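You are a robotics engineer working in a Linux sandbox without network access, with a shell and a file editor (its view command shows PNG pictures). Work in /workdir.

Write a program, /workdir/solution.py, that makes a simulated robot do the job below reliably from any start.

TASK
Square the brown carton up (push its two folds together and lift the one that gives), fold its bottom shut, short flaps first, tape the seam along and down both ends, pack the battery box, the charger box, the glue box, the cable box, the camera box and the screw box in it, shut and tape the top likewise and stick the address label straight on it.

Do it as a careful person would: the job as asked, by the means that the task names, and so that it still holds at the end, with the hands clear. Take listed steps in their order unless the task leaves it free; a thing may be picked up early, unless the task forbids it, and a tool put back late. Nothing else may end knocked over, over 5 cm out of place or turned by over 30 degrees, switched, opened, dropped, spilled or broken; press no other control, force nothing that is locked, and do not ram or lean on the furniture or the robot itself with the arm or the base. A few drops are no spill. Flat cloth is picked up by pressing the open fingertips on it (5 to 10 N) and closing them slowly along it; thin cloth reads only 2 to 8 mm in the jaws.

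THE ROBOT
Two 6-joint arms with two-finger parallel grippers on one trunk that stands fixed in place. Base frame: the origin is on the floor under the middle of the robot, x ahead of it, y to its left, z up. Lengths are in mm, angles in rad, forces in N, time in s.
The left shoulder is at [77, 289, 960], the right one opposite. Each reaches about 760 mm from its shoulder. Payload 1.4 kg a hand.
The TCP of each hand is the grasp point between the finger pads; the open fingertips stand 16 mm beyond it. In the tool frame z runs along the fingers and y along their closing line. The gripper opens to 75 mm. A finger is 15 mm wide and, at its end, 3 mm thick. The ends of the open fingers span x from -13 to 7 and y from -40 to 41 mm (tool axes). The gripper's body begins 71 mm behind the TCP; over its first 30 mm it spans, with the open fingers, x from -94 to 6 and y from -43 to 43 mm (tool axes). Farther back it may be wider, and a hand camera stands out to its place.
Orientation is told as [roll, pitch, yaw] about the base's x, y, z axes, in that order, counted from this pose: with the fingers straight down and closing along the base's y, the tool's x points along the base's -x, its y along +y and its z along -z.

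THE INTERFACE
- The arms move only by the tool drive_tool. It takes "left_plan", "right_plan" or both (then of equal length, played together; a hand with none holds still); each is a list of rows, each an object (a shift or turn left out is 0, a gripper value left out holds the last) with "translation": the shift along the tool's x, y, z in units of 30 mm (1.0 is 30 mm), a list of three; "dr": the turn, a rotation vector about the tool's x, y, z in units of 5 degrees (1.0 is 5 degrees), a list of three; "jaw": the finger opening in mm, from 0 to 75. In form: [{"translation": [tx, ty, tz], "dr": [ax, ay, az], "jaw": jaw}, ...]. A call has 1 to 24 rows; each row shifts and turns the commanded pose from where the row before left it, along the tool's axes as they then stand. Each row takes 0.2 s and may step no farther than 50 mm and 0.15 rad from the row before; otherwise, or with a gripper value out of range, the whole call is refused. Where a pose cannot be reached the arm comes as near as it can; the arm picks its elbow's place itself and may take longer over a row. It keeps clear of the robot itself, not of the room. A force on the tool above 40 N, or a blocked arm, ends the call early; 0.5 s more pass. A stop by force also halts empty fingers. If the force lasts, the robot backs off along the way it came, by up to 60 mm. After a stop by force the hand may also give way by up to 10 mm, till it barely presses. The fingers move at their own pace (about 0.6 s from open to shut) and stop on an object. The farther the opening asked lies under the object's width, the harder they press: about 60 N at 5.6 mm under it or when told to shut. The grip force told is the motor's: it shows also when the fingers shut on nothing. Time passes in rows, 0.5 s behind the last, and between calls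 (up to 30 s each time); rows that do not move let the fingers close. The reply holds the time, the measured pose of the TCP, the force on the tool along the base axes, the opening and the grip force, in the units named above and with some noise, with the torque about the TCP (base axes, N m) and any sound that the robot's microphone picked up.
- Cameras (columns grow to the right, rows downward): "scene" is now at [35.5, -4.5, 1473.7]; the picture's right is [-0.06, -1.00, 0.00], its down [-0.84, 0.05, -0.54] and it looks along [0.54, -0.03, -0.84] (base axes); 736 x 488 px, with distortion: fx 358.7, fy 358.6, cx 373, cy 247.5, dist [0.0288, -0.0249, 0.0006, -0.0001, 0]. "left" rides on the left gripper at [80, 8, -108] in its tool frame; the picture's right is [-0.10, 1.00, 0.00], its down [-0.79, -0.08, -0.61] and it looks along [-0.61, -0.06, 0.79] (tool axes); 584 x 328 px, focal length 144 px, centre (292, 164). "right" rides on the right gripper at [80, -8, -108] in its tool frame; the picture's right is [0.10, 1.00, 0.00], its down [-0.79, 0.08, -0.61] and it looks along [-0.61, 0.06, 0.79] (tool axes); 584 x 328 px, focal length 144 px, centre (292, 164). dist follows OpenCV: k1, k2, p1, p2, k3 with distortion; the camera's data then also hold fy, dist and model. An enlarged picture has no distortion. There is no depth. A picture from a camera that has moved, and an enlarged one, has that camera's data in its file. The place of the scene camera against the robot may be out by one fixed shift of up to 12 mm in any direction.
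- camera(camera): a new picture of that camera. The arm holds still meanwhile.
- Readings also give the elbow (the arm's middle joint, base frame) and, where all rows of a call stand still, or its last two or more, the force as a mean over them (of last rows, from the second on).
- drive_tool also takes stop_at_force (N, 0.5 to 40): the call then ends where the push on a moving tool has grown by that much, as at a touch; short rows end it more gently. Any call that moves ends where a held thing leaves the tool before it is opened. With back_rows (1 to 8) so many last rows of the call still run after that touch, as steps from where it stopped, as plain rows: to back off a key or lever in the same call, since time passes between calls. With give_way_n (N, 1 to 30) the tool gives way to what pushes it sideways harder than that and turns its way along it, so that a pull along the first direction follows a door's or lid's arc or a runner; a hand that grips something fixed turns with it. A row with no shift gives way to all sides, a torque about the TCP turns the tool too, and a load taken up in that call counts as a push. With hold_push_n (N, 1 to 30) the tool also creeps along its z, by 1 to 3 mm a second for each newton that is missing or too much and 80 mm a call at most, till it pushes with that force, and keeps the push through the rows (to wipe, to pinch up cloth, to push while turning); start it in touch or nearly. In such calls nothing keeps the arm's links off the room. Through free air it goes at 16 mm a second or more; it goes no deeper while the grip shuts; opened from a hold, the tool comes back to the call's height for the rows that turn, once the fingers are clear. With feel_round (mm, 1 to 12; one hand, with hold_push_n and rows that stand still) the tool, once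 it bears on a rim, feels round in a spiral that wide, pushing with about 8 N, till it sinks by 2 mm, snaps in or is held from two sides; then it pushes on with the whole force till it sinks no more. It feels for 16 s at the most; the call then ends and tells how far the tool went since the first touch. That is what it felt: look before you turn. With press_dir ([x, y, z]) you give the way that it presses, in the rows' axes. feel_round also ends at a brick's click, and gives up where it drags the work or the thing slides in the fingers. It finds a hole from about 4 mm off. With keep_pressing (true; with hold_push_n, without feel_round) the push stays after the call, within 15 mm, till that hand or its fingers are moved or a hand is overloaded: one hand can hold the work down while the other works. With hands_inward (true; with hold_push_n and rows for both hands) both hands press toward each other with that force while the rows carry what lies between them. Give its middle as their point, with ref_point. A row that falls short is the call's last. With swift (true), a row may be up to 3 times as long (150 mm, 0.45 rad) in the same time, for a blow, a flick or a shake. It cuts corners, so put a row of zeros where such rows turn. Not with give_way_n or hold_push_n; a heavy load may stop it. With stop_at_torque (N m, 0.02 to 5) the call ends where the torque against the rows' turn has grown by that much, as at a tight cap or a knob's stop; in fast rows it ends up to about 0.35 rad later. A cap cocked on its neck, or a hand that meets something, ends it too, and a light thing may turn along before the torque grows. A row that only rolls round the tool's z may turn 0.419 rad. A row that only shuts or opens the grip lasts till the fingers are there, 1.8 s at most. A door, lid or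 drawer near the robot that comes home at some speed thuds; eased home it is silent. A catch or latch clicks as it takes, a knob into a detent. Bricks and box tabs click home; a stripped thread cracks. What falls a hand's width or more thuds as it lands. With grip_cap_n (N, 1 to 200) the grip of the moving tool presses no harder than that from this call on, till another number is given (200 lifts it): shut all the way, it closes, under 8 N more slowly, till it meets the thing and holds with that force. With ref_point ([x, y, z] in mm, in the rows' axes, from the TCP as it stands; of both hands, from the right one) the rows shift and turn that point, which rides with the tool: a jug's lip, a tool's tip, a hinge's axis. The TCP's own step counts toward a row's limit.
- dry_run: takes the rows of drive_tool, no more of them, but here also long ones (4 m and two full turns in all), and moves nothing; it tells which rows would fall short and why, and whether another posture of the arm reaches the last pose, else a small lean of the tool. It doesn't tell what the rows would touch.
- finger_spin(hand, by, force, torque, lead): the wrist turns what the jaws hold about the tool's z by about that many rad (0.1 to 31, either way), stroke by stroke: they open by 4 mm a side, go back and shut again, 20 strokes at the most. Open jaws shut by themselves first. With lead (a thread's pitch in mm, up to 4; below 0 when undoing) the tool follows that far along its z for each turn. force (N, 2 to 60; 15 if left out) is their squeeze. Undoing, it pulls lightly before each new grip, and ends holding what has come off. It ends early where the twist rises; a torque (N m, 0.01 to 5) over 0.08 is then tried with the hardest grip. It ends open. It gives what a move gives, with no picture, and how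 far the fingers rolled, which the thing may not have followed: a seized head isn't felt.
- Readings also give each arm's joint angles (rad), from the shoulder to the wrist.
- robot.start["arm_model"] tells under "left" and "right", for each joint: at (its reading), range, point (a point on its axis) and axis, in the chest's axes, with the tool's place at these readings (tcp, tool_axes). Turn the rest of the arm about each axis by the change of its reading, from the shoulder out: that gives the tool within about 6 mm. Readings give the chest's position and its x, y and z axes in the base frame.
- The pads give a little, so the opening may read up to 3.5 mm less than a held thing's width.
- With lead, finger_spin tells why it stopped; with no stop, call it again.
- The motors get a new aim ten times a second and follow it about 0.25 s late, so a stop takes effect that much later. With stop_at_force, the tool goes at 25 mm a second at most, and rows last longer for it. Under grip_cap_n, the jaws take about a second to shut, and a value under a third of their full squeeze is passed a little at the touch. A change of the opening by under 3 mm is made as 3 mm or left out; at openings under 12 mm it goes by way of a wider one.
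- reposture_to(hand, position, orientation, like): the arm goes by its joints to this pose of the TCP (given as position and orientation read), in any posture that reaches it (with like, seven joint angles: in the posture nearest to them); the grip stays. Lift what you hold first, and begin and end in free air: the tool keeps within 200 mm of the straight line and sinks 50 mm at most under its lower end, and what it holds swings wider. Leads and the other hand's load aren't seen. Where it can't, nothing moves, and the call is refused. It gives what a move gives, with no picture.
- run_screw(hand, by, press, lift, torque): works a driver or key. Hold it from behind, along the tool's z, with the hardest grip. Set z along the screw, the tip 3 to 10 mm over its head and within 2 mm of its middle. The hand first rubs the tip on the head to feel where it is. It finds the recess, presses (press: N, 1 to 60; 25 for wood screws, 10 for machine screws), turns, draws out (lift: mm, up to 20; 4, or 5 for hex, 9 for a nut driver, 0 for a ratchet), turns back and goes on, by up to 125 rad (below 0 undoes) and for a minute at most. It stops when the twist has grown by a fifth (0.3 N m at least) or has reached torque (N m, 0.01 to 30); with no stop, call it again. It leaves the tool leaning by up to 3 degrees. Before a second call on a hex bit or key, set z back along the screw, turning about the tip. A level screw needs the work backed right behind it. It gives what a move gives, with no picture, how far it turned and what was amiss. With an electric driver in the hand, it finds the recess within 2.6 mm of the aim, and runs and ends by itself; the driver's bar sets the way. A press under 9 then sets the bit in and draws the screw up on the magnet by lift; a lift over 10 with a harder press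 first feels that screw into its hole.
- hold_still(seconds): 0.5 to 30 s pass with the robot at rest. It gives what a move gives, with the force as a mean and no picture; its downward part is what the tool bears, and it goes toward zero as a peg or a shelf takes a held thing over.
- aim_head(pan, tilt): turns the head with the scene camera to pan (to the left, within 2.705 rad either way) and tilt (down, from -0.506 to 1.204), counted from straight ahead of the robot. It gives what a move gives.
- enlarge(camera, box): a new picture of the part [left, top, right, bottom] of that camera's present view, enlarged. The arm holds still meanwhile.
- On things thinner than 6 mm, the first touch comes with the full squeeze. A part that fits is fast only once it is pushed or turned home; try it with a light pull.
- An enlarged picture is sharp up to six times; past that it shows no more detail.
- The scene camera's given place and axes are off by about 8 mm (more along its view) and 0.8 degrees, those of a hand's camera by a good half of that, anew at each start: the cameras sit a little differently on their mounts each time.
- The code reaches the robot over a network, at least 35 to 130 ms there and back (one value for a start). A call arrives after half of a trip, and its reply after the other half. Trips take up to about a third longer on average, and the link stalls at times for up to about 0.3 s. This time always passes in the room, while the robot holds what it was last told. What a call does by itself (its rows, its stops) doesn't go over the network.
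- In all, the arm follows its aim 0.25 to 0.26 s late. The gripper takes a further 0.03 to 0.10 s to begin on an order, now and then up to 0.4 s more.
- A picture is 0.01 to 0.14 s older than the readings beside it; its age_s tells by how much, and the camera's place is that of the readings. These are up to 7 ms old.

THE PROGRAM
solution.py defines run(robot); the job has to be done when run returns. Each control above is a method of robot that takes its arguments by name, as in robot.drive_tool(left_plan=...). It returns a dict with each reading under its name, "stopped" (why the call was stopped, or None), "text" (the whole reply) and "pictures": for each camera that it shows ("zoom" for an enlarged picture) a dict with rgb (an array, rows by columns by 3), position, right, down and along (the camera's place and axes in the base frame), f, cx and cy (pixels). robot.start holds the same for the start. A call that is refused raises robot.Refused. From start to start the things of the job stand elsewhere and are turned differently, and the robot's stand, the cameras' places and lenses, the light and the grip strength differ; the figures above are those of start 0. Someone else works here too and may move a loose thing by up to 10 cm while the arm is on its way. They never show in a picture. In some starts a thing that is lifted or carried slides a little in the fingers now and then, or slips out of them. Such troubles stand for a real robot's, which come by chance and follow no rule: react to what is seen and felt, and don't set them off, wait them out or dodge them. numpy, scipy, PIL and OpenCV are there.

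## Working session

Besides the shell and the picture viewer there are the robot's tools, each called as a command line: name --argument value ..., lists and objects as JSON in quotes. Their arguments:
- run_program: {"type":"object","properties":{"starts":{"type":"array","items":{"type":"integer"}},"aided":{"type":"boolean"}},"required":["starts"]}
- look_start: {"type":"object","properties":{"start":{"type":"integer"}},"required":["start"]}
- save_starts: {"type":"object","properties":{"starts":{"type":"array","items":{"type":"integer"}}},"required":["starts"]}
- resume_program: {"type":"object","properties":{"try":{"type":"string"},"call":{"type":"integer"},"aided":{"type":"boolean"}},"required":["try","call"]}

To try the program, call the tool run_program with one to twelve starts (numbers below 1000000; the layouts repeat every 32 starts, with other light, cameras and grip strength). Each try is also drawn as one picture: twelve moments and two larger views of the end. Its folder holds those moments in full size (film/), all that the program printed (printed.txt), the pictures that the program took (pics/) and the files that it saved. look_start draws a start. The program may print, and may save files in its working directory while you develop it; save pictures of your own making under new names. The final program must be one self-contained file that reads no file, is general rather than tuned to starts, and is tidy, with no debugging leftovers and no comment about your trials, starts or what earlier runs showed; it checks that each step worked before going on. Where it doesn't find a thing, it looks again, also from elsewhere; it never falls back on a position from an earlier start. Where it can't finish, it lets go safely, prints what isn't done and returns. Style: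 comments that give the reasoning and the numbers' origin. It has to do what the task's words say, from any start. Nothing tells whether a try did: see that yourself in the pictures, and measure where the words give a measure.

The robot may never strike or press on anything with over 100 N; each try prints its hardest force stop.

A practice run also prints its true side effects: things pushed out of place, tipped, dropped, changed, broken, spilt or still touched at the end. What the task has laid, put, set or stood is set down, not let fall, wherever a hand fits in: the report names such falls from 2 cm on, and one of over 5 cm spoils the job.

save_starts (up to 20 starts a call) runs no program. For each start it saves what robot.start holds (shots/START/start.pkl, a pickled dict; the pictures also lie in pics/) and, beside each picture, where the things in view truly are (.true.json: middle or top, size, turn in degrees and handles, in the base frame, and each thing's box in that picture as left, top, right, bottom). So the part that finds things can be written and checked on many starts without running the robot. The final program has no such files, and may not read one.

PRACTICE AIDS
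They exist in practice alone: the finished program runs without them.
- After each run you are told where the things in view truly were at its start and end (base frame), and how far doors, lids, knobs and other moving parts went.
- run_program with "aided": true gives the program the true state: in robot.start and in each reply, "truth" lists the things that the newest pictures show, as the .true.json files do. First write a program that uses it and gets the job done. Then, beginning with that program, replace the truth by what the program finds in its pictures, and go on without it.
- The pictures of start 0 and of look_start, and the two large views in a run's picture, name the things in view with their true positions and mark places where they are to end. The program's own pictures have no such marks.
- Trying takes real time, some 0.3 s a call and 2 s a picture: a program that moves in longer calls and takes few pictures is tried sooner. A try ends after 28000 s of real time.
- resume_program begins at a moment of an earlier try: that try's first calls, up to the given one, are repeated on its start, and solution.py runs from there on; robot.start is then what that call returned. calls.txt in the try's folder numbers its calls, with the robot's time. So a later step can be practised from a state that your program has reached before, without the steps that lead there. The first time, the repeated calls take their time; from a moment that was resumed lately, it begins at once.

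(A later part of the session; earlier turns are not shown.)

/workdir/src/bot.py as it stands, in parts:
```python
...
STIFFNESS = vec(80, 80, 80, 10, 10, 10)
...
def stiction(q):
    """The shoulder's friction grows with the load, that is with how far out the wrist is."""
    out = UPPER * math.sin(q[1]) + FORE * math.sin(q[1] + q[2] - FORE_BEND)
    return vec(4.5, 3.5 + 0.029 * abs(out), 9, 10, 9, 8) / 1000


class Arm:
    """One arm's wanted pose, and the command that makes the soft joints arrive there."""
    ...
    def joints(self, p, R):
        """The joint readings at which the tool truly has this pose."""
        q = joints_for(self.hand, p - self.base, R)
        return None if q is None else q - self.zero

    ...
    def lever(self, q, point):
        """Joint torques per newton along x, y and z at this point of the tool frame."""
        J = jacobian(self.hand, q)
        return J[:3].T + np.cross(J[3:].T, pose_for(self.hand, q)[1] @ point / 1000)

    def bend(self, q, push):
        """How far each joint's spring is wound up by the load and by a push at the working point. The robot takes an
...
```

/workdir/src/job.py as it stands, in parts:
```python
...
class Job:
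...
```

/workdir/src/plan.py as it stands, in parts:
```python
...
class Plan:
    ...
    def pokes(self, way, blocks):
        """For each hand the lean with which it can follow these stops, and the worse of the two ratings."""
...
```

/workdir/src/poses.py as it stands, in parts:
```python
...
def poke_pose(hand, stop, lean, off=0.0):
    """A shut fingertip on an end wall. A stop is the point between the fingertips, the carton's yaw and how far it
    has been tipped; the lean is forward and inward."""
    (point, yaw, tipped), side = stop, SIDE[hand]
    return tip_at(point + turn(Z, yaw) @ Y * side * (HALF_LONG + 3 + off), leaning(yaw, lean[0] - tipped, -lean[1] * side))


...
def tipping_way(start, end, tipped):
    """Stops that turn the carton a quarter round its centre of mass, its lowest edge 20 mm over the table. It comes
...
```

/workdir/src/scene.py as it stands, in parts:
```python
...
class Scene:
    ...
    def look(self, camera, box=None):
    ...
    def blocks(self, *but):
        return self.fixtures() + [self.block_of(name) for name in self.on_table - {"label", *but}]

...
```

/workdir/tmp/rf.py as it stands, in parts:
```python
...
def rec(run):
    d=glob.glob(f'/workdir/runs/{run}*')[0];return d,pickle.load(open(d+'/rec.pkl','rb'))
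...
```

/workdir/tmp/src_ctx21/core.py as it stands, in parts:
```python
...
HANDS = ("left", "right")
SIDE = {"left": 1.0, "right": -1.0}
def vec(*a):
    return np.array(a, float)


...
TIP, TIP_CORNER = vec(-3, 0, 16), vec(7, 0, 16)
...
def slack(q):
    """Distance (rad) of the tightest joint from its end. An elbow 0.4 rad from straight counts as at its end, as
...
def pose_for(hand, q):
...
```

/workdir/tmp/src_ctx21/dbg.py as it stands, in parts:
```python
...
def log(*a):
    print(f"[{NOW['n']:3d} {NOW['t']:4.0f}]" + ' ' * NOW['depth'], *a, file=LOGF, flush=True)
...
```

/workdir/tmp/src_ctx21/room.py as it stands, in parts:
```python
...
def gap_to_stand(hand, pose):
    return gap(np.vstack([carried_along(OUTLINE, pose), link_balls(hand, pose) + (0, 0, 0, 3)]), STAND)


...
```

```bash
cd /workdir && grep -n "^def poke_pose" -A14 src/poses.py; grep -n "def pokes" -A26 src/plan.py; grep -n "FIT carton" runs/126_start1070/log.txt | awk -F'[][ ]+' '$2>=425 && $2<=700' | grep -v "\[[0-9]*, " | cut -c1-130 | awk 'NR%2==0' | head -20; grep -n "CARTON_WEIGHT\|MIDDLE =\|^TOP" src/things.py
```

```text
20:def poke_pose(hand, stop, lean, off=0.0):
21-    """A shut fingertip on an end wall. A stop is the point between the fingertips, the carton's yaw and how far it
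22-    has been tipped; the lean is forward and inward."""
23-    (point, yaw, tipped), side = stop, SIDE[hand]
24-    return tip_at(point + turn(Z, yaw) @ Y * side * (HALF_LONG + 3 + off), leaning(yaw, lean[0] - tipped, -lean[1] * side))
25-
26-
27-def short_flap_pose(hand, place, top, angle, off=3.0):
28-    """A fingertip outside a short flap. Past 100 degrees it moves toward the crease and stands more upright,
29-    to stay clear of the end wall."""
30-    side, past = SIDE[hand], max(angle - 100, 0)
31-    arm = 68 - 0.3 * past
32-    point = local(place, 0, side * (HALF_LONG + 1 - arm * sin(angle) + off * cos(angle)), top - 4 + arm * cos(angle) + off * sin(angle))
33-    return tip_at(point, leaning(place[2], 5, -side * (28 - 0.3 * past), 90 * side))
34-
54:    def pokes(self, way, blocks):
55-        """For each hand the lean with which it can follow these stops, and the worse of the two ratings."""
56-        tips = way[-1][2] > 0
57-        leans = [(forward, inward) for inward in (42, 36, 50, 58) + (() if tips else (30, 26))
58-                 for forward in ((70, 64, 76, 58) if tips else (40, 55, 65, 75, 25, 10))]
59-
60-        def rating(hand, lean):
61-            mark = math.inf
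62-            for stop, off in ((way[0], 40), (way[-1], 40), (way[0], 0), (way[len(way) // 2], 0), (way[-1], 0)):
63-                push = turn(Z, stop[1]) @ Y * -SIDE[hand] * (0 if off else squeeze_for(way))
64-                mark = min(mark, self.scene.room(hand, poke_pose(hand, stop, lean, off), blocks, push))
65-                if mark < -1:
66-                    break
67-            return mark
68-
69-        found = both(lambda hand: best_of(leans, functools.partial(rating, hand)))
70-        return both(lambda hand: found[hand][0]), min(mark for _, mark in found.values())
71-
72-    def poking(self, way):
73-        leans, _ = self.pokes(way, self.fixtures)
74-        for hand, stop, off in itertools.product(HANDS, (way[0], way[-1]), (0, 40)):
75-            yield hand, poke_pose(hand, stop, leans[hand], off), turn(Z, stop[1]) @ Y * -SIDE[hand] * (0 if off else squeeze_for(way)), EMPTY
76-
77-    @staticmethod
78-    def folding(place, top):
79-        for hand in HANDS:
80-            for angle, off in ((0, 18), (90, 3)):
568:[430  784] FIT carton 1.00 [430] [337.6 -10.3  -0.7  92.   90.   90.   90.   90.    0.5   1.1  -0.    0.    2. ] | true 
591:[446  814] FIT carton 1.00 [446] [333.9 -10.6  -0.4  92.   90.   90.   90.   90.    0.5   1.2   0.1   0.1   2. ] | true 
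614:[462  845] FIT carton 1.00 [462] [335.7 -10.1  -0.8  92.   90.   90.   90.   90.    0.5   1.6   0.    0.2   2. ] | true 
635:[476  874] FIT carton 1.00 [476] [345.1 -10.7  -0.9  92.   90.   90.   90.   90.    0.5   1.8  -0.    0.5   2. ] | true 
664:[498  910] FIT carton 0.27 [498] [319.7  -9.5  -0.1  90.4  90.   90.   90.   90.    3.3   1.8   1.    0.5   3. ] | true 
687:[514  941] FIT carton 0.52 [514] [311.5  -8.8  -1.3  89.8  90.   90.   90.   90.    3.5  -2.3   0.9   7.3   3. ] | true 
710:[530  972] FIT carton 0.29 [530] [313.9 -10.    0.2  91.   90.   90.   90.   90.    3.7  -0.6   0.6   0.4   3. ] | true 
733:[546 1003] FIT carton 0.28 [546] [313.7 -13.   -0.1  90.8  90.   90.   90.   90.    1.3   0.7   3.    0.4   3. ] | true 
756:[562 1034] FIT carton 0.27 [562] [319.8 -12.3  -0.1  91.   90.   90.   90.   90.    1.6   1.6   2.6   1.1   3. ] | true 
764:[568 1040] FIT carton 0.99 [568] [339.3 -10.2  -1.3  92.   90.   90.   90.   90.    0.5   1.5   0.    1.1   2. ] | true 
791:[588 1076] FIT carton 1.00 [588] [342.5  -9.9  -1.1  91.9  90.   90.   90.   90.    0.5   1.3  -0.    1.1   2. ] | true 
814:[604 1106] FIT carton 1.00 [604] [342.9 -10.9  -1.2  91.9  90.   90.   90.   90.    0.5   1.5   0.    0.1   2. ] | true 
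837:[620 1137] FIT carton 0.99 [620] [334.7 -10.5  -1.2  91.8  90.   90.   90.   90.    0.3  -1.2   0.1   0.1   2. ] | true 
860:[636 1167] FIT carton 1.00 [636] [337.6 -10.4  -1.5  91.9  90.   90.   90.   90.    0.5   1.5  -0.1   0.1   2. ] | true 
883:[652 1198] FIT carton 1.00 [652] [342.9 -10.3  -1.3  91.9  90.   90.   90.   90.    0.6   1.7  -0.1   0.1   2. ] | true 
912:[674 1235] FIT carton 0.56 [674] [311.5 -11.6  -1.2  89.7  90.   90.   90.   90.    1.    1.5   3.4   5.4   3. ] | true 
935:[690 1266] FIT carton 0.57 [690] [313.4 -12.3  -1.4  89.7  90.   90.   90.   90.    0.4   4.1   3.9   5.8   3. ] | true 
12:MIDDLE = TABLE + vec(HALF_WIDE + CARD, HALF_HIGH + FLAP - 1, HALF_WIDE + CARD, HALF_HIGH + 1.5)
14:TOP = {tipped: MIDDLE[tipped] + HALF_HIGH + 3 for tipped in (1, 3)}
17:CARTON_WEIGHT, BOX_WEIGHT = 1.5, 0.8
```

View /workdir/runs/126_start1070/film.png

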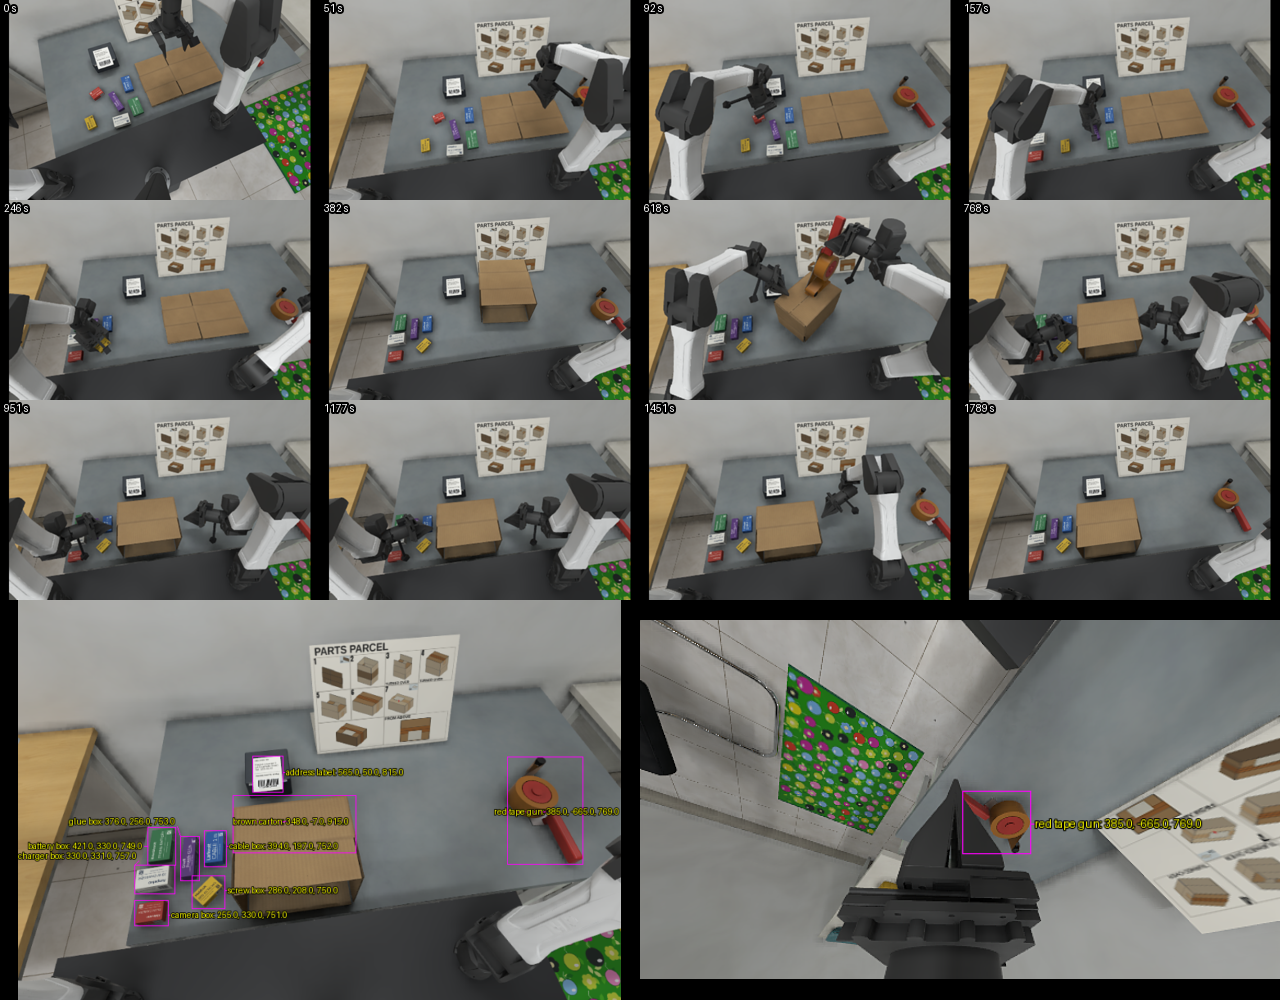

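```bash
cd /workdir && grep -n "def without_pause" -A22 src/bot.py; grep -n "def together" -A14 src/bot.py; cat > tmp/x_tip.py <<'E'
import contextlib
_carry=Job.carry; COUNT=[0]
def carry(self,way_from):
    if self.tipped!=2: return _carry(self,way_from)
    arms=self.arms; _t=arms.together
    arms.without_pause=contextlib.nullcontext
    def together(*a,**k):
        _t(*a,**k)
        if k.get('step')==18:
            self.scene.look('scene'); log('TRUE',{n:(t.get('centre'),t.get('tilt')) for n,t in TRUTH.items() if n in('brown carton','inside')})
    arms.together=together
    way=way_from(self.carton); log('LEANS',self.plan.pokes(way,self.scene.blocks('carton')),[np.round(w[0]) for w in way])
    _carry(self,way_from); pickle.dump(REC, open('rec.pkl', 'wb')); raise SystemExit
Job.carry=carry
E
./rs.sh 126_start1070 "stand it upright" tmp/x_tip.py
```

```text
146:    def without_pause(self):
147-        """The moves of both hands that are made within are sent together."""
148-        commands = self.waiting = [both(lambda hand: self.arm[hand].sent)]
149-        try:
150-            yield
151-        finally:
152-            self.waiting = None
153-        self.send_all(commands, {}, {})
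154-
155-    def send_all(self, commands, jaw, options):
156-        for first in range(0, len(commands) - 1, 24):
157-            self.send(commands[first:first + 25], jaw, options)
158-
159-    def send(self, commands, jaw, options):
160-        """One call, from the first of these commands through the others."""
161-        plans = {}
162-        for hand in commands[0]:
163-            steps = [compose(inverse(a[hand]), b[hand]) for a, b in zip(commands, commands[1:])]
164-            plans[hand + "_plan"] = [{"translation": (p / 30).tolist(), "dr": (np.degrees(rotvec(R)) / 5).tolist()} for p, R in steps]
165-            if hand in jaw:
166-                plans[hand + "_plan"][0]["jaw"] = float(jaw[hand])
167-            self.arm[hand].sent = commands[-1][hand]
168-        self.reply = self.robot.drive_tool(**plans, **options)
196:    def together(self, pose_of, push_of=None, **options):
197-        """Both hands go straight to their poses; pose and push are functions of the hand."""
198-        self.follow(both(lambda hand: [pose_of(hand)]), push=push_of and both(push_of), **options)
199-
200-    def shift(self, hand, by, **options):
201-        self.line(hand, shifted(self.goal(hand), by), **options)
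202-
203-    def arc(self, hand, stops, pace=1.0):
204-        """The poses, a row apart, as the joints turn evenly from one of these joint readings to the next."""
205-        path = []
206-        for a, b in zip(stops, stops[1:]):
207-            for n in itertools.count(max(1, int(np.abs(b - a).max() / 0.15))):
208-                leg = [self.arm[hand].place(a + (b - a) * k / n) for k in range(n + 1)]
209-                if all(d < 38 * pace and t < 7.2 * pace for d, t in map(apart, leg, leg[1:])):
210-                    break
/workdir/runs/126_start1070 call 383 t 694.0
```

resume_program --try "runs/126_start1070" --call 383 --aided true

```text
start 1070: the program ran to its end; ended at 768 s after 77 calls; force stops 0; side effects: none; picture: runs/127_start1070/film.png
truly, at the start (base frame, mm): brown carton middle [390.0, -205.0, 742.0], turned -90.0 degrees; battery box middle [285.0, -15.0, 749.0], turned 2.0 degrees; brown carton inside top [345.0, -205.0, 828.0], turned -90.0 degrees; charger box middle [240.0, 65.0, 757.0], turned -93.0 degrees; glue box middle [343.0, 63.0, 753.0], turned 13.0 degrees; cable box middle [415.0, -15.0, 752.0], turned -2.0 degrees; camera box middle [421.0, 141.0, 751.0], turned 111.0 degrees; screw box middle [286.0, 201.0, 750.0], turned 6.0 degrees; address label middle [565.0, 50.0, 815.0], turned -90.0 degrees; brown carton left bottom flap middle [300.0, -170.0, 749.0], turned to 0.0 degrees (shut 90.0, open 0.0); brown carton front bottom flap middle [296.0, -205.0, 742.0], turned to 0.0 degrees (shut 90.0, open 0.0); brown carton left wall middle [390.0, -170.0, 749.0], turned to 2.0 degrees (shut 90.0, open 0.0); brown carton back bottom flap middle [296.0, -375.0, 752.0], turned to 0.0 degrees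 (shut 90.0, open 0.0); brown carton left top flap middle [480.0, -170.0, 749.0], turned to 0.0 degrees (shut 90.0, open 0.0); brown carton back wall middle [390.0, -375.0, 752.0], turned to 178.0 degrees (shut 90.0, open 0.0); brown carton front top flap middle [484.0, -205.0, 742.0], turned to 0.0 degrees (shut 90.0, open 0.0)
truly, at the end (base frame, mm): brown carton middle [481.0, -216.0, 742.0], turned -95.0 degrees; battery box middle [422.0, 331.0, 749.0], turned 0.0 degrees; brown carton inside top [436.0, -212.0, 829.0], turned -95.0 degrees; charger box middle [331.0, 330.0, 757.0], turned 92.0 degrees; glue box middle [376.0, 256.0, 753.0], turned 1.0 degrees; cable box middle [395.0, 197.0, 752.0], turned 1.0 degrees; camera box middle [255.0, 330.0, 751.0], turned 91.0 degrees; screw box middle [286.0, 208.0, 750.0], turned -47.0 degrees; address label middle [565.0, 50.0, 815.0], turned -90.0 degrees; red tape gun middle [384.0, -666.0, 769.0], turned -4.0 degrees; brown carton back bottom flap middle [373.0, -377.0, 752.0], turned to 0.0 degrees (shut 90.0, open 0.0); brown carton back wall middle [466.0, -386.0, 752.0], turned to 178.0 degrees (shut 90.0, open 0.0)
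truly, parts that move: brown carton left bottom flap turns from 90 (shut) to 0 (open) degrees: 0 at the start, 0 to 0.7 on the way, 0.3 at the end; brown carton front bottom flap turns from 90 (shut) to 0 (open) degrees: 0 at the start, -0.3 to 0.1 on the way, 0.1 at the end; brown carton left wall turns from 90 (shut) to 0 (open) degrees: 2 at the start, 2 to 2 on the way, 2 at the end; brown carton back bottom flap turns from 90 (shut) to 0 (open) degrees: 0 at the start, 0 to 0 on the way, 0 at the end; brown carton left top flap turns from 90 (shut) to 0 (open) degrees: 0 at the start, 0 to 0.4 on the way, 0.4 at the end; brown carton back wall turns from 90 (shut) to 0 (open) degrees: 178 at the start, 178 to 178 on the way, 178 at the end; brown carton front top flap turns from 90 (shut) to 0 (open) degrees: 0 at the start, -0.2 to 0 on the way, -0.2 at the end; brown carton back top flap turns from 90 (shut) to 0 (open) degrees: 0 at the start, 0 to 0.4 on the way, 0.4 at the end
stand it upright: the carton is not in sight as it should be
stand it upright: the carton is not in sight as it should be
stand it upright: the carton is not in sight as it should be
stand it upright: the carton is not in sight as it should be
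stand it upright: the carton is not in sight as it should be
stand it upright: the carton is not in sight as it should be
Not done: stand it upright; pack the battery box; pack the charger box; pack the glue box; pack the cable box; pack the camera box; pack the screw box; fold the top flaps; tape the top; stick the label on
```

```bash
cd /workdir && ./mk.sh src/dbg.py tmp/x_tip.py; grep -n 'EXC\|=====\|PLAN' runs/126_start1078/log.txt | head -24 | cut -c1-170; n=$(grep -n '===== pack the camera' runs/126_start1078/log.txt | cut -d: -f1); sed -n "$n,$((n+50))p" runs/126_start1078/log.txt | grep -v "FIT [a-z]* 0.[0-4]"| cut -c1-175
```

```text
1:[  0    0] ===== look round
41:[ 48   85] PLAN [400. -50.   0.] [440. -95.  47.] [385. -35.   0.] [470. -80.   0.] table [ 183. -797.  803.  533.] board [ 736.5 -167.5   -0.4]
51:[ 48   85] ===== make room
158:[119  181] ===== square the carton up
243:[182  306] ===== turn its bottom up
269:[209  351] ===== fold the bottom flaps
316:[255  452] ===== tape the bottom
442:[352  625] ===== stand it upright
522:[427  737] ===== pack the battery box
542:[445  767] ===== pack the charger box
566:[467  806] ===== pack the glue box
590:[489  843] ===== pack the cable box
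621:[517  888] ===== pack the camera box
645:[529  903]   EXC take Failed('the camera is not in sight')
646:[529  903]  EXC pack Failed('the camera is not in sight')
657:[546  926]  EXC pack Failed('the camera is not in sight')
668:[563  949]  EXC pack Failed('the camera is not in sight')
679:[580  972]  EXC pack Failed('the camera is not in sight')
690:[597  995]  EXC pack Failed('the camera is not in sight')
701:[614 1018]  EXC pack Failed('the camera is not in sight')
706:[617 1021] ===== put the tape gun back
726:[633 1040] ===== clear the hands
[517  888] ===== pack the camera box
[517  888] > pack camera
[518  888]  FIT carton 0.99 [518] [391.5 -47.   -0.4  87.7  90.   90.   90.   90.    1.3   0.   -0.3  -0.7   3. ] | true 
[518  888]  > take camera
[519  892]   m16 l:[243 435 800] lag[2 2 2] P[0 0 0] w66 
[521  896]   m16 l:[151 541 981] lag[1 2 3] P[0 0 0] w0 
[529  903]   EXC take Failed('the camera is not in sight')
[529  903]  EXC pack Failed('the camera is not in sight')
[529  903] > back_off
[530  904]  m3 l:[149 538 978] lag[1 3 3] P[0 0 0] w0 r:[ 151 -540  982] lag[0 0 1] P[0 0 0] w0 
[531  905]  m1 l:[149 538 978] lag[1 3 3] P[0 0 0] w0 
[532  906]  m1 r:[ 151 -540  982] lag[0 0 1] P[0 0 0] w0 
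[532  906] > pack camera
[533  906]  FIT carton 0.99 [533] [391.6 -46.9  -0.4  87.6  90.   90.   90.   90.    1.4   0.   -0.3  -0.6   3. ] | true 
[534  911]  m24 l:[443  36 971] lag[-52 -95   0] P[0 0 0] w0 
[535  912]  m3 l:[392 -63 970] lag[-1  4  2] P[0 0 0] w0 
[537  918]  m24 l:[216 534 982] lag[-65   9   2] P[0 0 0] w0 
[538  919]  m3 l:[151 540 982] lag[1 3 2] P[0 0 0] w0 
[546  926]  EXC pack Failed('the camera is not in sight')
[546  926] > back_off
[547  927]  m3 l:[150 538 979] lag[1 2 2] P[0 0 0] w0 r:[ 152 -540  981] lag[-1  0  1] P[0 0 0] w0 
[548  928]  m1 l:[150 537 979] lag[1 3 3] P[0 0 0] w0 
[549  928]  m1 r:[ 152 -540  981] lag[-1  0  1] P[0 0 0] w0 
[549  928] > pack camera
[550  928]  FIT carton 0.99 [550] [391.6 -47.   -0.4  87.7  90.   90.   90.   90.    1.3   0.   -0.2  -0.7   3. ] | true 
[551  934]  m24 l:[444  35 971] lag[-53 -94   0] P[0 0 0] w0 
[552  936]  m3 l:[393 -62 970] lag[-2  3  2] P[0 0 0] w0 
[554  942]  m24 l:[216 534 981] lag[-64   8   3] P[0 0 0] w0 
[555  943]  m3 l:[151 540 981] lag[1 3 3] P[0 0 0] w0 
[563  949]  EXC pack Failed('the camera is not in sight')
[563  949] > back_off
[564  950]  m3 l:[150 537 979] lag[1 2 2] P[0 0 0] w0 r:[ 153 -539  980] lag[-2 -1  0] P[0 0 0] w0 
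[565  951]  m1 l:[150 537 979] lag[1 2 3] P[0 0 0] w0 
```

run_program --starts '[1070]' --aided true

```text
start 1070: the program ran to its end; ended at 775 s after 441 calls; force stops 0; side effects: none; picture: runs/128_start1070/film.png
truly, at the start (base frame, mm): brown carton middle [390.0, -205.0, 742.0], turned -90.0 degrees; battery box middle [285.0, -15.0, 749.0], turned 2.0 degrees; brown carton inside top [345.0, -205.0, 828.0], turned -90.0 degrees; charger box middle [240.0, 65.0, 757.0], turned -93.0 degrees; glue box middle [343.0, 63.0, 753.0], turned 13.0 degrees; cable box middle [415.0, -15.0, 752.0], turned -2.0 degrees; camera box middle [421.0, 141.0, 751.0], turned 111.0 degrees; screw box middle [286.0, 201.0, 750.0], turned 6.0 degrees; address label middle [565.0, 50.0, 815.0], turned -90.0 degrees; brown carton left bottom flap middle [300.0, -170.0, 749.0], turned to 0.0 degrees (shut 90.0, open 0.0); brown carton front bottom flap middle [296.0, -205.0, 742.0], turned to 0.0 degrees (shut 90.0, open 0.0); brown carton left wall middle [390.0, -170.0, 749.0], turned to 2.0 degrees (shut 90.0, open 0.0); brown carton back bottom flap middle [296.0, -375.0, 752.0], turned to 0.0 degrees (shut 90.0, open 0.0); brown carton left top flap middle [480.0, -170.0, 749.0], turned to 0.0 degrees (shut 90.0, open 0.0); brown carton back wall middle [390.0, -375.0, 752.0], turned to 178.0 degrees (shut 90.0, open 0.0); brown carton front top flap middle [484.0, -205.0, 742.0], turned to 0.0 degrees (shut 90.0, open 0.0)
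truly, at the end (base frame, mm): brown carton middle [348.0, -6.0, 915.0], turned -90.0 degrees; battery box middle [439.0, 334.0, 749.0], turned 1.0 degrees; charger box middle [334.0, 333.0, 757.0], turned 92.0 degrees; glue box middle [375.0, 258.0, 753.0], turned 0.0 degrees; cable box middle [425.0, 183.0, 752.0], turned 1.0 degrees; camera box middle [255.0, 333.0, 751.0], turned 91.0 degrees; screw box middle [256.0, 244.0, 750.0], turned -90.0 degrees; address label middle [565.0, 50.0, 815.0], turned -90.0 degrees; brown carton right wall middle [348.0, -126.0, 828.0], turned to 91.3 degrees (shut 90.0, open 0.0); brown carton left wall middle [348.0, 118.0, 829.0], turned to 91.3 degrees (shut 90.0, open 0.0); brown carton left top flap middle [258.0, 118.0, 829.0], turned to 0.0 degrees (shut 90.0, open 0.0); brown carton right top flap middle [258.0, -126.0, 829.0], turned to -0.0 degrees (shut 90.0, open 0.0); brown carton front bottom flap middle [399.0, -6.0, 872.0], turned to 90.2 degrees (shut 90.0, open 0.0); brown carton back wall middle [348.0, -2.0, 742.0], turned to 88.7 degrees (shut 90.0, open 0.0); brown carton back top flap middle [255.0, -2.0, 742.0], turned to 0.9 degrees (shut 90.0, open 0.0); brown carton front top flap middle [255.0, -6.0, 915.0], turned to 0.9 degrees (shut 90.0, open 0.0)
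truly, parts that move: brown carton left bottom flap turns from 90 (shut) to 0 (open) degrees: 0 at the start, -1 to 156.4 on the way, 92.9 at the end; brown carton front bottom flap turns from 90 (shut) to 0 (open) degrees: 0 at the start, -1.9 to 90.4 on the way, 90.2 at the end; brown carton left wall turns from 90 (shut) to 0 (open) degrees: 2 at the start, 2 to 93 on the way, 91.3 at the end; brown carton back bottom flap turns from 90 (shut) to 0 (open) degrees: 0 at the start, -1.7 to 90.4 on the way, 90.3 at the end; brown carton left top flap turns from 90 (shut) to 0 (open) degrees: 0 at the start, 0 to 0 on the way, 0 at the end; brown carton back wall turns from 90 (shut) to 0 (open) degrees: 178 at the start, 45 to 178 on the way, 88.7 at the end; brown carton front top flap turns from 90 (shut) to 0 (open) degrees: 0 at the start, -0.1 to 1.4 on the way, 0.9 at the end; brown carton back top flap turns from 90 (shut) to 0 (open) degrees: 0 at the start, -0.3 to 1 on the way, 0.9 at the end
```

```bash
cd /workdir && tail -34 runs/128_start1070/log.txt | grep -v "FIT [bgs]\|FIT c[ha][amb]" | cut -c1-260; python3 - <<'E'
import glob,cv2,numpy as np
f=sorted(glob.glob('/workdir/runs/128_start1070/pics/*.png'),key=lambda x:int(x.split('/')[-1].split('_')[0]))[-8:]
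ims=[cv2.resize(cv2.imread(x)[60:420,130:600],None,fx=0.85,fy=0.85) for x in f]
cv2.imwrite('/workdir/tmp/t.png',np.vstack([np.hstack(ims[:4]),np.hstack(ims[4:])]))
E
```

```text
[413  746] > carry
[413  746]  > keep_room
[415  752]  m21 l:[319 154 827] lag[2 1 1] P[0 0 0] w0 
[416  756]  m19 r:[ 315 -168  828] lag[ 2 -2  1] P[0 0 0] w0 
[418  756]  FIT carton 0.77 [417, 418] [331.3  -8.8  -0.7  91.8  90.   90.   90.   90.    0.    0.    0.    0.    2. ] | true inside [345.0, -5.0, 921.0] -88.0 lb=93 fb=90 lw=91 bb=90 lt=0 rb=90 rw=91 rt=-0 
[419  757]  m1 l:[318 131 827] lag[2 1 2] P[0 0 0] w0 r:[ 317 -147  828] lag[ 0 -2  1] P[0 0 0] w0 
[420  758]  m1 l:[318 131 826] lag[2 1 2] P[0 0 0] w0 
[421  759]  m1 l:[321 131 827] lag[-1  0  2] P[0 0 0] w0 r:[ 317 -147  828] lag[ 0 -1  1] P[0 0 0] w0 
[422  760]  m3 l:[322 116 829] lag[-3  1  0] P[0 0 0] w0 r:[ 315 -134  828] lag[2 1 1] P[0 0 0] w0 
[423  761]  m4 l:[321 112 830] lag[-1  2 -1] P[  0 -10   0] w0 r:[ 313 -131  829] lag[ 4 -1  0] P[ 0 10  0] w0 
[424  763]  m3 l:[321 112 851] lag[-1  3 -2] P[  0 -10   1] w0 r:[ 317 -131  850] lag[ 0  0 -1] P[ 0 10  1] w0 
[425  763]  TRUE {'brown carton': ([342.0, -9.0, 936.0], 180), 'inside': (None, None)}
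[426  764]  m3 l:[322 112 870] lag[ 3  3 -7] P[  0 -10   1] w0 r:[ 323 -131  861] lag[0 0 1] P[ 0 10  1] w0 
[427  764]  TRUE {'brown carton': ([339.0, -9.0, 916.0], 180), 'inside': (None, None)}
[428  766]  m3 l:[326 113 877] lag[ 4  3 -7] P[  0 -10   1] w0 r:[ 331 -130  874] lag[-3 -1 -4] P[ 0 10  1] w0 
[429  766]  TRUE {'brown carton': ([345.0, -7.0, 918.0], 179), 'inside': (None, None)}
[430  767]  m3 l:[330 113 879] lag[  4   3 -10] P[  0 -10   1] w0 r:[ 336 -129  873] lag[-3 -1 -4] P[ 0 10  1] w0 
[431  767]  TRUE {'brown carton': ([349.0, -7.0, 916.0], 180), 'inside': (None, None)}
[432  768]  m3 l:[335 114 873] lag[  3   2 -12] P[  0 -10   1] w0 r:[ 339 -128  869] lag[-2 -1 -8] P[ 0 10  1] w0 
[433  768]  TRUE {'brown carton': ([350.0, -6.0, 915.0], 180), 'inside': (None, None)}
[434  770]  m3 l:[337 115 860] lag[  2   2 -14] P[  0 -10   1] w0 r:[ 342 -128  853] lag[-3 -1 -7] P[ 0 10  1] w0 
[435  770]  TRUE {'brown carton': ([350.0, -6.0, 915.0], 180), 'inside': (None, None)}
[436  771]  m3 l:[340 116 839] lag[  0   2 -14] P[  0 -10   1] w0 r:[ 343 -128  832] lag[-3  0 -7] P[ 0 10  1] w0 
[437  771]  TRUE {'brown carton': ([350.0, -6.0, 915.0], 180), 'inside': (None, None)}
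[438  772]  m3 l:[342 116 817] lag[ -2   2 -13] P[  0 -10   0] w0 r:[ 338 -128  816] lag[  2   0 -12] P[ 0 10  0] w0 
[439  772]  TRUE {'brown carton': ([349.0, -6.0, 915.0], 180), 'inside': (None, None)}
[440  774]  m3 l:[346 118 814] lag[ -6   0 -10] P[0 0 0] w0 r:[ 337 -130  814] lag[  3   2 -10] P[0 0 0] w0 
[441  775]  m5 l:[341 157 817] lag[ -1   1 -12] P[0 0 0] w0 r:[ 345 -166  812] lag[-5 -2 -8] P[0 0 0] w0 
```

View /workdir/tmp/t.png

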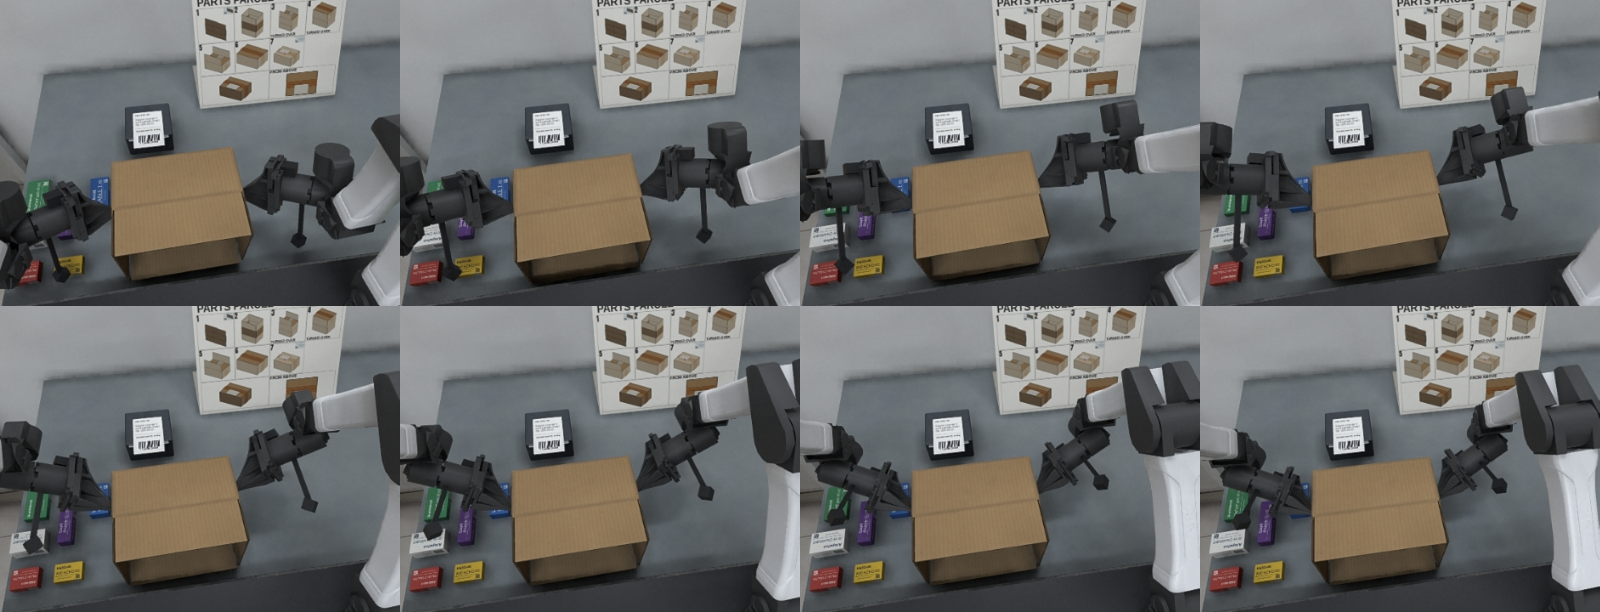

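```bash
cd /workdir; sed -n 1,100p src/bot.py
```

```text
class Failed(Exception):
    """A step could not be done; the text says which."""


def blend(a, b, t):
    return a[0] + (b[0] - a[0]) * t, a[1] @ from_rotvec(rotvec(a[1].T @ b[1]) * t)


def apart(a, b):
    """Distance (mm) and angle (degrees) between two poses."""
    return float(np.linalg.norm(a[0] - b[0])), math.degrees(np.linalg.norm(rotvec(a[1].T @ b[1])))


# Each joint is a spring (N m per rad) with dry friction (the lag in rad at which it starts to move).
STIFFNESS = vec(80, 80, 80, 10, 10, 10)
EMPTY = np.zeros((0, 4))
TRIM_LIMIT = vec(20, 30, 30, 60, 60, 60) / 1000


def stiction(q):
    """The shoulder's friction grows with the load, that is with how far out the wrist is."""
    out = UPPER * math.sin(q[1]) + FORE * math.sin(q[1] + q[2] - FORE_BEND)
    return vec(4.5, 3.5 + 0.029 * abs(out), 9, 10, 9, 8) / 1000


class Arm:
    """One arm's wanted pose, and the command that makes the soft joints arrive there."""

    def __init__(self, hand, reply):
        self.hand = hand
        self.push = np.zeros(3)
        self.load = (0.0, np.zeros(3))
        self.point, self.carried = TIP, EMPTY
        self.zero, self.base = np.zeros(6), np.zeros(3)
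        # Both grow more careful when the robot objects.
        self.longest_lead, self.off_the_stand = 78.0, 0.0
        self.restart(reply)

    def place(self, q):
        """Where the tool truly is at these joint readings."""
        p, R = pose_for(self.hand, q + self.zero)
        return p + self.base, R

    def joints(self, p, R):
        """The joint readings at which the tool truly has this pose."""
        q = joints_for(self.hand, p - self.base, R)
        return None if q is None else q - self.zero

    def calibrate(self, error):
        self.zero, self.base = np.radians(error[:6]), error[6:].copy()
        self.goal = self.place(self.q)

    def restart(self, reply):
        self.sent = read_pose(reply, self.hand)
        self.q = read_joints(reply, self.hand)
        self.goal = self.place(self.q)
        self.drag, self.trim, self.push = np.zeros(6), np.zeros((2, 6)), np.zeros(3)

    def lever(self, q, point):
        """Joint torques per newton along x, y and z at this point of the tool frame."""
        J = jacobian(self.hand, q)
        return J[:3].T + np.cross(J[3:].T, pose_for(self.hand, q)[1] @ point / 1000)

    def bend(self, q, push):
        """How far each joint's spring is wound up by the load and by a push at the working point. The robot takes an
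        arm for blocked that stays 0.25 rad or 100 mm behind its command, so the push is kept a good way below that."""
        wound = self.lever(q, self.load[1])[:, 2] * self.load[0] / STIFFNESS if self.load[0] else np.zeros(6)
        if np.any(push):
            pushing = self.lever(q, self.point) @ push / STIFFNESS
            wound += pushing / max(1, np.abs(pushing).max() / 0.18, apart(pose_for(self.hand, q), pose_for(self.hand, q + pushing))[0] / self.longest_lead)
        return wound

    def lead(self):
        """How far each joint's command runs ahead for friction; trim corrects it for either way."""
        return self.drag * stiction(self.q) + (self.trim[0] * (1 - self.drag) + self.trim[1] * (1 + self.drag)) / 2

    def command(self, pose, push):
        q = self.joints(*pose)
        if q is None:
            raise Failed(f"the {self.hand} hand cannot reach {np.round(pose[0])}")
        self.drag = np.clip(self.drag + (q - self.q) / 0.003, -1, 1)
        self.goal, self.q, self.push = pose, q, push
        # The robot refuses a command that comes too near its stand; the push is then made weaker.
        for share in (1, 0.8, 0.6, 0.4):
            command = pose_for(self.hand, np.clip(q + self.lead() + self.bend(q, share * push), LOW + 0.004, HIGH - 0.004))
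            if not np.any(push) or gap_to_stand(self.hand, command) > 2:
                break
        return command


class Arms:
    """Both arms, driven through absolute poses (position, orientation matrix) in the base frame."""

    def __init__(self, robot):
        self.robot = robot
        self.reply = robot.start
        self.arm = {h: Arm(h, robot.start) for h in HANDS}
        self.waiting = None
```

```bash
cd /workdir && grep -n LEANS runs/128_start1070/log.txt | cut -c1-200; grep -n "def gap_to_stand" -B2 -A16 src/room.py; grep -n "    def room" -A26 src/scene.py; sed -n 168,195p src/bot.py; grep -n "off_the_stand\|longest_lead" src/*.py | cut -c1-170
```

```text
550:[413  746] LEANS ({'left': (58, 58), 'right': (58, 58)}, 0.83158119249098) [array([319.,  -7., 829.]), array([319.,  -7., 849.]), array([325.,  -7., 863.]), array([330.,  -7., 869.]), array([334.,
62-
63-
64:def gap_to_stand(hand, pose):
65-    return gap(np.vstack([carried_along(OUTLINE, pose), link_balls(hand, pose) + (0, 0, 0, 3)]), STAND)
66-
67-
68-def gap_between(balls, others):
69-    return (np.linalg.norm(balls[:, None, :3] - others[:, :3], axis=2) - balls[:, 3:] - others[:, 3]).min()
70-
71-
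72-def footprint(place, ahead, left):
73-    """Balls just over the table that fill these two ranges, ahead of and left of a place."""
74-    spans = [np.linspace(low + 10, high - 10, int((high - low) / 22) + 1) for low, high in (ahead, left)]
75-    points = np.array([(a, b, TABLE + 12) for a in spans[0] for b in spans[1]])
76-    return np.column_stack([points @ turn(Z, place[2]).T + vec(*place[:2], 0), np.full(len(points), 10.0)])
77-
78-
79-def best_of(options, rating):
80-    """The first option that is rated 1 or more, else the best one; and its rating."""
200:    def room(self, hand, pose, blocks, push=(0, 0, 0), jaw=0.0, carried=None):
201-        """1 or more where a pose is well within reach and clear of the blocks, below 0 where it may touch one, below -1
202-        where it cannot be taken. The robot tests its stand against the command, which lies beyond the pose by the bend
203-        of the joints."""
204-        arm = self.arms.arm[hand]
205-        q = arm.joints(*pose)
206-        if slack(q) < 0:
207-            return slack(q) / 0.1 - 1
208-        q = q + arm.bend(q, vec(*push))
209-        return min(slack(q) / 0.1, (gap_to_stand(hand, pose_for(hand, q)) - arm.off_the_stand) / 10,
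210-                   gap(arm_balls(hand, pose, jaw, arm.carried if carried is None else carried), blocks) / 12)
211-
212-    def go(self, hand, pose, jaw=None, but=()):
213-        """A free move: straight in the joints if that is clear, else raised, else drawn in toward the shoulder."""
214-        arms, arm = self.arms, self.arms.arm[hand]
215-        start, end, drawn_in = arm.q, arm.joints(*pose), arm.joints(*REST[hand])
216-        # In free air the hand need not be exact, so it may go a little beyond what the plans allow.
217-        if slack(end) < -0.08:
218-            raise Failed(f"the {hand} hand cannot reach {np.round(pose[0])}")
219-        other = HANDS[hand == "left"]
220-        other_arm = arm_balls(other, arms.goal(other), arms.width(other), arms.arm[other].carried)
221-        blocks, width = self.blocks(*but) + [TABLE_TOP], max(arms.width(hand), jaw or 0)
222-        pace = 0.6 if len(arm.carried) else 1.0
223-
224-        def raised(q, by):
225-            return np.clip(q + vec(0, -by, 0, by, 0, 0), np.minimum(q, LOW + 0.05), np.maximum(q, HIGH - 0.05))
226-
        self.reply = self.robot.drive_tool(**plans, **options)
        trouble = self.reply["stopped"] or " ".join(str(value) for key, value in self.reply.items() if "out of reach" in key)
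        if trouble:
            for hand in commands[0]:
                if "blocked" in trouble and hand in trouble:
                    self.arm[hand].longest_lead -= 5
                if "robot's body" in trouble:
                    self.arm[hand].off_the_stand = 8.0
            if "other arm" in trouble:
                self.elbow_room = 40.0
            self.start_afresh()
            raise Failed(f"a move was cut short ({trouble})")

    def follow(self, ways, step=30.0, swing=7.0, rows=1, **options):
        """Go straight from pose to pose, at most step mm and swing degrees a row; hands keep in step."""
        paths = {h: [] for h in ways}
        last = {h: self.goal(h) for h in ways}
        for i in range(len(next(iter(ways.values())))):
            n = max(rows, *(math.ceil(max(d / step, t / swing) - 1e-6) for d, t in (apart(last[h], w[i]) for h, w in ways.items())))
            for h, w in ways.items():
                paths[h] += [blend(last[h], w[i], (k + 1) / n) for k in range(n)]
                last[h] = w[i]
        self.play(paths, **options)

    def line(self, hand, pose, jaw=None, push=None, **options):
        self.follow({hand: [pose]}, jaw=None if jaw is None else {hand: jaw},
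                    push=None if push is None else {hand: push}, **options)

src/bot.py:38:        self.longest_lead, self.off_the_stand = 78.0, 0.0
src/bot.py:72:            wound += pushing / max(1, np.abs(pushing).max() / 0.18, apart(pose_for(self.hand, q), pose_for(self.hand, q + pushing))[0] / self.longest_lead)
src/bot.py:173:                    self.arm[hand].longest_lead -= 5
src/bot.py:175:                    self.arm[hand].off_the_stand = 8.0
src/scene.py:209:        return min(slack(q) / 0.1, (gap_to_stand(hand, pose_for(hand, q)) - arm.off_the_stand) / 10,
```

```bash
cd /workdir && cat > tmp/a.py <<'E'
exec(open('/workdir/tmp/rf.py').read().split("if __name__")[0])
np.set_printoptions(precision=2,suppress=True,linewidth=200)
d,R=rec('128_start1070'); world,arm,*_=pickle.loads(R['states'][-1][2])
for lean in ((70,42),(64,42),(58,42),(70,50),(58,50),(70,58),(58,58)):
  for hand in HANDS:
    a=Arm.__new__(Arm); vars(a).update(arm[hand]); a.load=(0.0,np.zeros(3)); a.point=TIP
    way=tipping_way(vec(331,-9,0),vec(340,-5,0),2); out=[]
    for stop in way[:5]+way[-1:]:
        pose=poke_pose(hand,stop,lean); q=a.joints(*pose); push=Y*-SIDE[hand]*10
        if q is None: out.append('--');continue
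        p=a.lever(q,a.point)@push/STIFFNESS; b=a.bend(q,push); c=pose_for(hand,q+b)
        out.append('%.2f/%.0f/%.2f'%(np.abs(b).max()/np.abs(p).max(),gap_to_stand(hand,c),slack(q+b)))
    print(lean,hand,a.off_the_stand,*out, p/stiction(q))
E
python3 -W ignore tmp/a.py; grep -n -B8 -A3 "would meet" runs/126_start1070/log.txt | head -24 | cut -c1-220
```

```text
(70, 42) left 0.0 1.00/2/-0.62 1.00/3/-0.32 1.00/4/0.09 1.00/35/0.32 1.00/52/0.55 1.00/52/0.66 [  7.8   -0.26  -0.9   -3.45 -14.14   3.87]
(70, 42) right 0.0 1.00/7/-0.58 1.00/8/-0.24 1.00/8/0.10 1.00/40/0.35 1.00/52/0.58 1.00/52/0.63 [  7.98  -0.19  -0.68  -2.61 -13.91   3.74]
(64, 42) left 0.0 1.00/0/-0.21 1.00/-0/-0.05 1.00/11/0.16 1.00/47/0.40 1.00/52/0.64 1.00/52/0.64 [  7.76  -0.24  -0.84  -3.17 -14.24   3.87]
(64, 42) right 0.0 1.00/5/-0.13 1.00/5/-0.05 1.00/15/0.18 1.00/52/0.43 1.00/52/0.67 1.00/52/0.61 [  7.96  -0.18  -0.64  -2.4  -13.98   3.74]
(58, 42) left 0.0 1.00/-1/-0.01 1.00/-2/0.01 1.00/21/0.25 1.00/52/0.49 1.00/52/0.72 1.00/52/0.61 [  7.73  -0.23  -0.78  -2.89 -14.35   3.88]
(58, 42) right 0.0 1.00/3/-0.00 1.00/2/0.02 1.00/25/0.27 1.00/52/0.52 1.00/52/0.72 1.00/52/0.54 [  7.94  -0.17  -0.59  -2.17 -14.06   3.74]
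(70, 50) left 0.0 1.00/14/-0.59 1.00/14/-0.34 1.00/11/0.09 1.00/29/0.31 1.00/52/0.53 1.00/52/0.55 [  7.76  -0.19  -0.65  -2.32 -12.38   3.38]
(70, 50) right 0.0 1.00/18/-0.49 1.00/18/-0.23 1.00/15/0.12 1.00/34/0.35 1.00/52/0.57 1.00/52/0.52 [  7.96  -0.13  -0.44  -1.56 -12.1    3.23]
(58, 50) left 0.0 1.00/8/0.02 1.00/7/0.03 1.00/17/0.24 1.00/50/0.47 1.00/52/0.64 1.00/52/0.52 [  7.69  -0.17  -0.58  -1.95 -12.54   3.39]
(58, 50) right 0.0 1.00/12/0.03 1.00/11/0.05 1.00/22/0.27 1.00/52/0.51 1.00/52/0.57 1.00/52/0.50 [  7.92  -0.11  -0.39  -1.3  -12.2    3.23]
(70, 58) left 0.0 1.00/24/-0.50 1.00/27/-0.30 1.00/22/0.13 1.00/28/0.32 1.00/50/0.52 1.00/52/0.44 [  7.71  -0.13  -0.44  -1.42 -10.36   2.82]
(70, 58) right 0.0 1.00/28/-0.37 1.00/31/-0.16 1.00/27/0.16 1.00/34/0.37 1.00/52/0.45 1.00/52/0.41 [  7.93  -0.07  -0.24  -0.75 -10.05   2.65]
(58, 58) left 0.0 1.00/19/0.04 1.00/19/0.07 1.00/20/0.26 1.00/42/0.47 1.00/52/0.50 1.00/52/0.42 [  7.65  -0.12  -0.4   -1.2  -10.48   2.83]
(58, 58) right 0.0 1.00/23/0.10 1.00/23/0.10 1.00/25/0.30 1.00/48/0.45 1.00/52/0.44 1.00/52/0.40 [  7.89  -0.06  -0.21  -0.63 -10.11   2.66]
68-[ 61  106]    m4 l:[250 331 762] lag[ 1 -2 -1] P[0 0 0] w41 
69-[ 62  108]    m4 l:[250 331 746] lag[ 1 -2 -2] P[0 0 0] w41 
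70-[ 63  108]    m1 l:[249 331 745] lag[ 2 -2  0] P[0 0 0] w57 
71-[ 64  110]    m5 l:[250 331 806] lag[ 1 -2  1] P[0 0 0] w57 
72-[ 65  110]    FIT camera 0.98 [65] [250.  328.9 -89.3] | true None
73-[ 65  110]  > park charger
74-[ 65  110]   > take charger
75-[ 68  115]    m24 l:[220 234 821] lag[-1  0  0] P[0 0 0] w73 
76:[ 68  115]    EXC take Failed("a move was cut short (row 11 (row 11: the arm would meet the robot's body; short by 5.0 mm and 0.052 rad))")
77:[ 68  115]   EXC park Failed("a move was cut short (row 11 (row 11: the arm would meet the robot's body; short by 5.0 mm and 0.052 rad))")
78:[ 68  115]  EXC make_room Failed("a move was cut short (row 11 (row 11: the arm would meet the robot's body; short by 5.0 mm and 0.052 rad))")
79-[ 68  115] > back_off
80-[ 69  116]  m3 l:[220 234 821] lag[0 0 0] P[0 0 0] w73 r:[ 150 -527  981] lag[0 0 0] P[0 0 0] w0 
81-[ 70  118]  m6 l:[219 244 889] lag[ 2 -1  1] P[0 0 0] w73 
```

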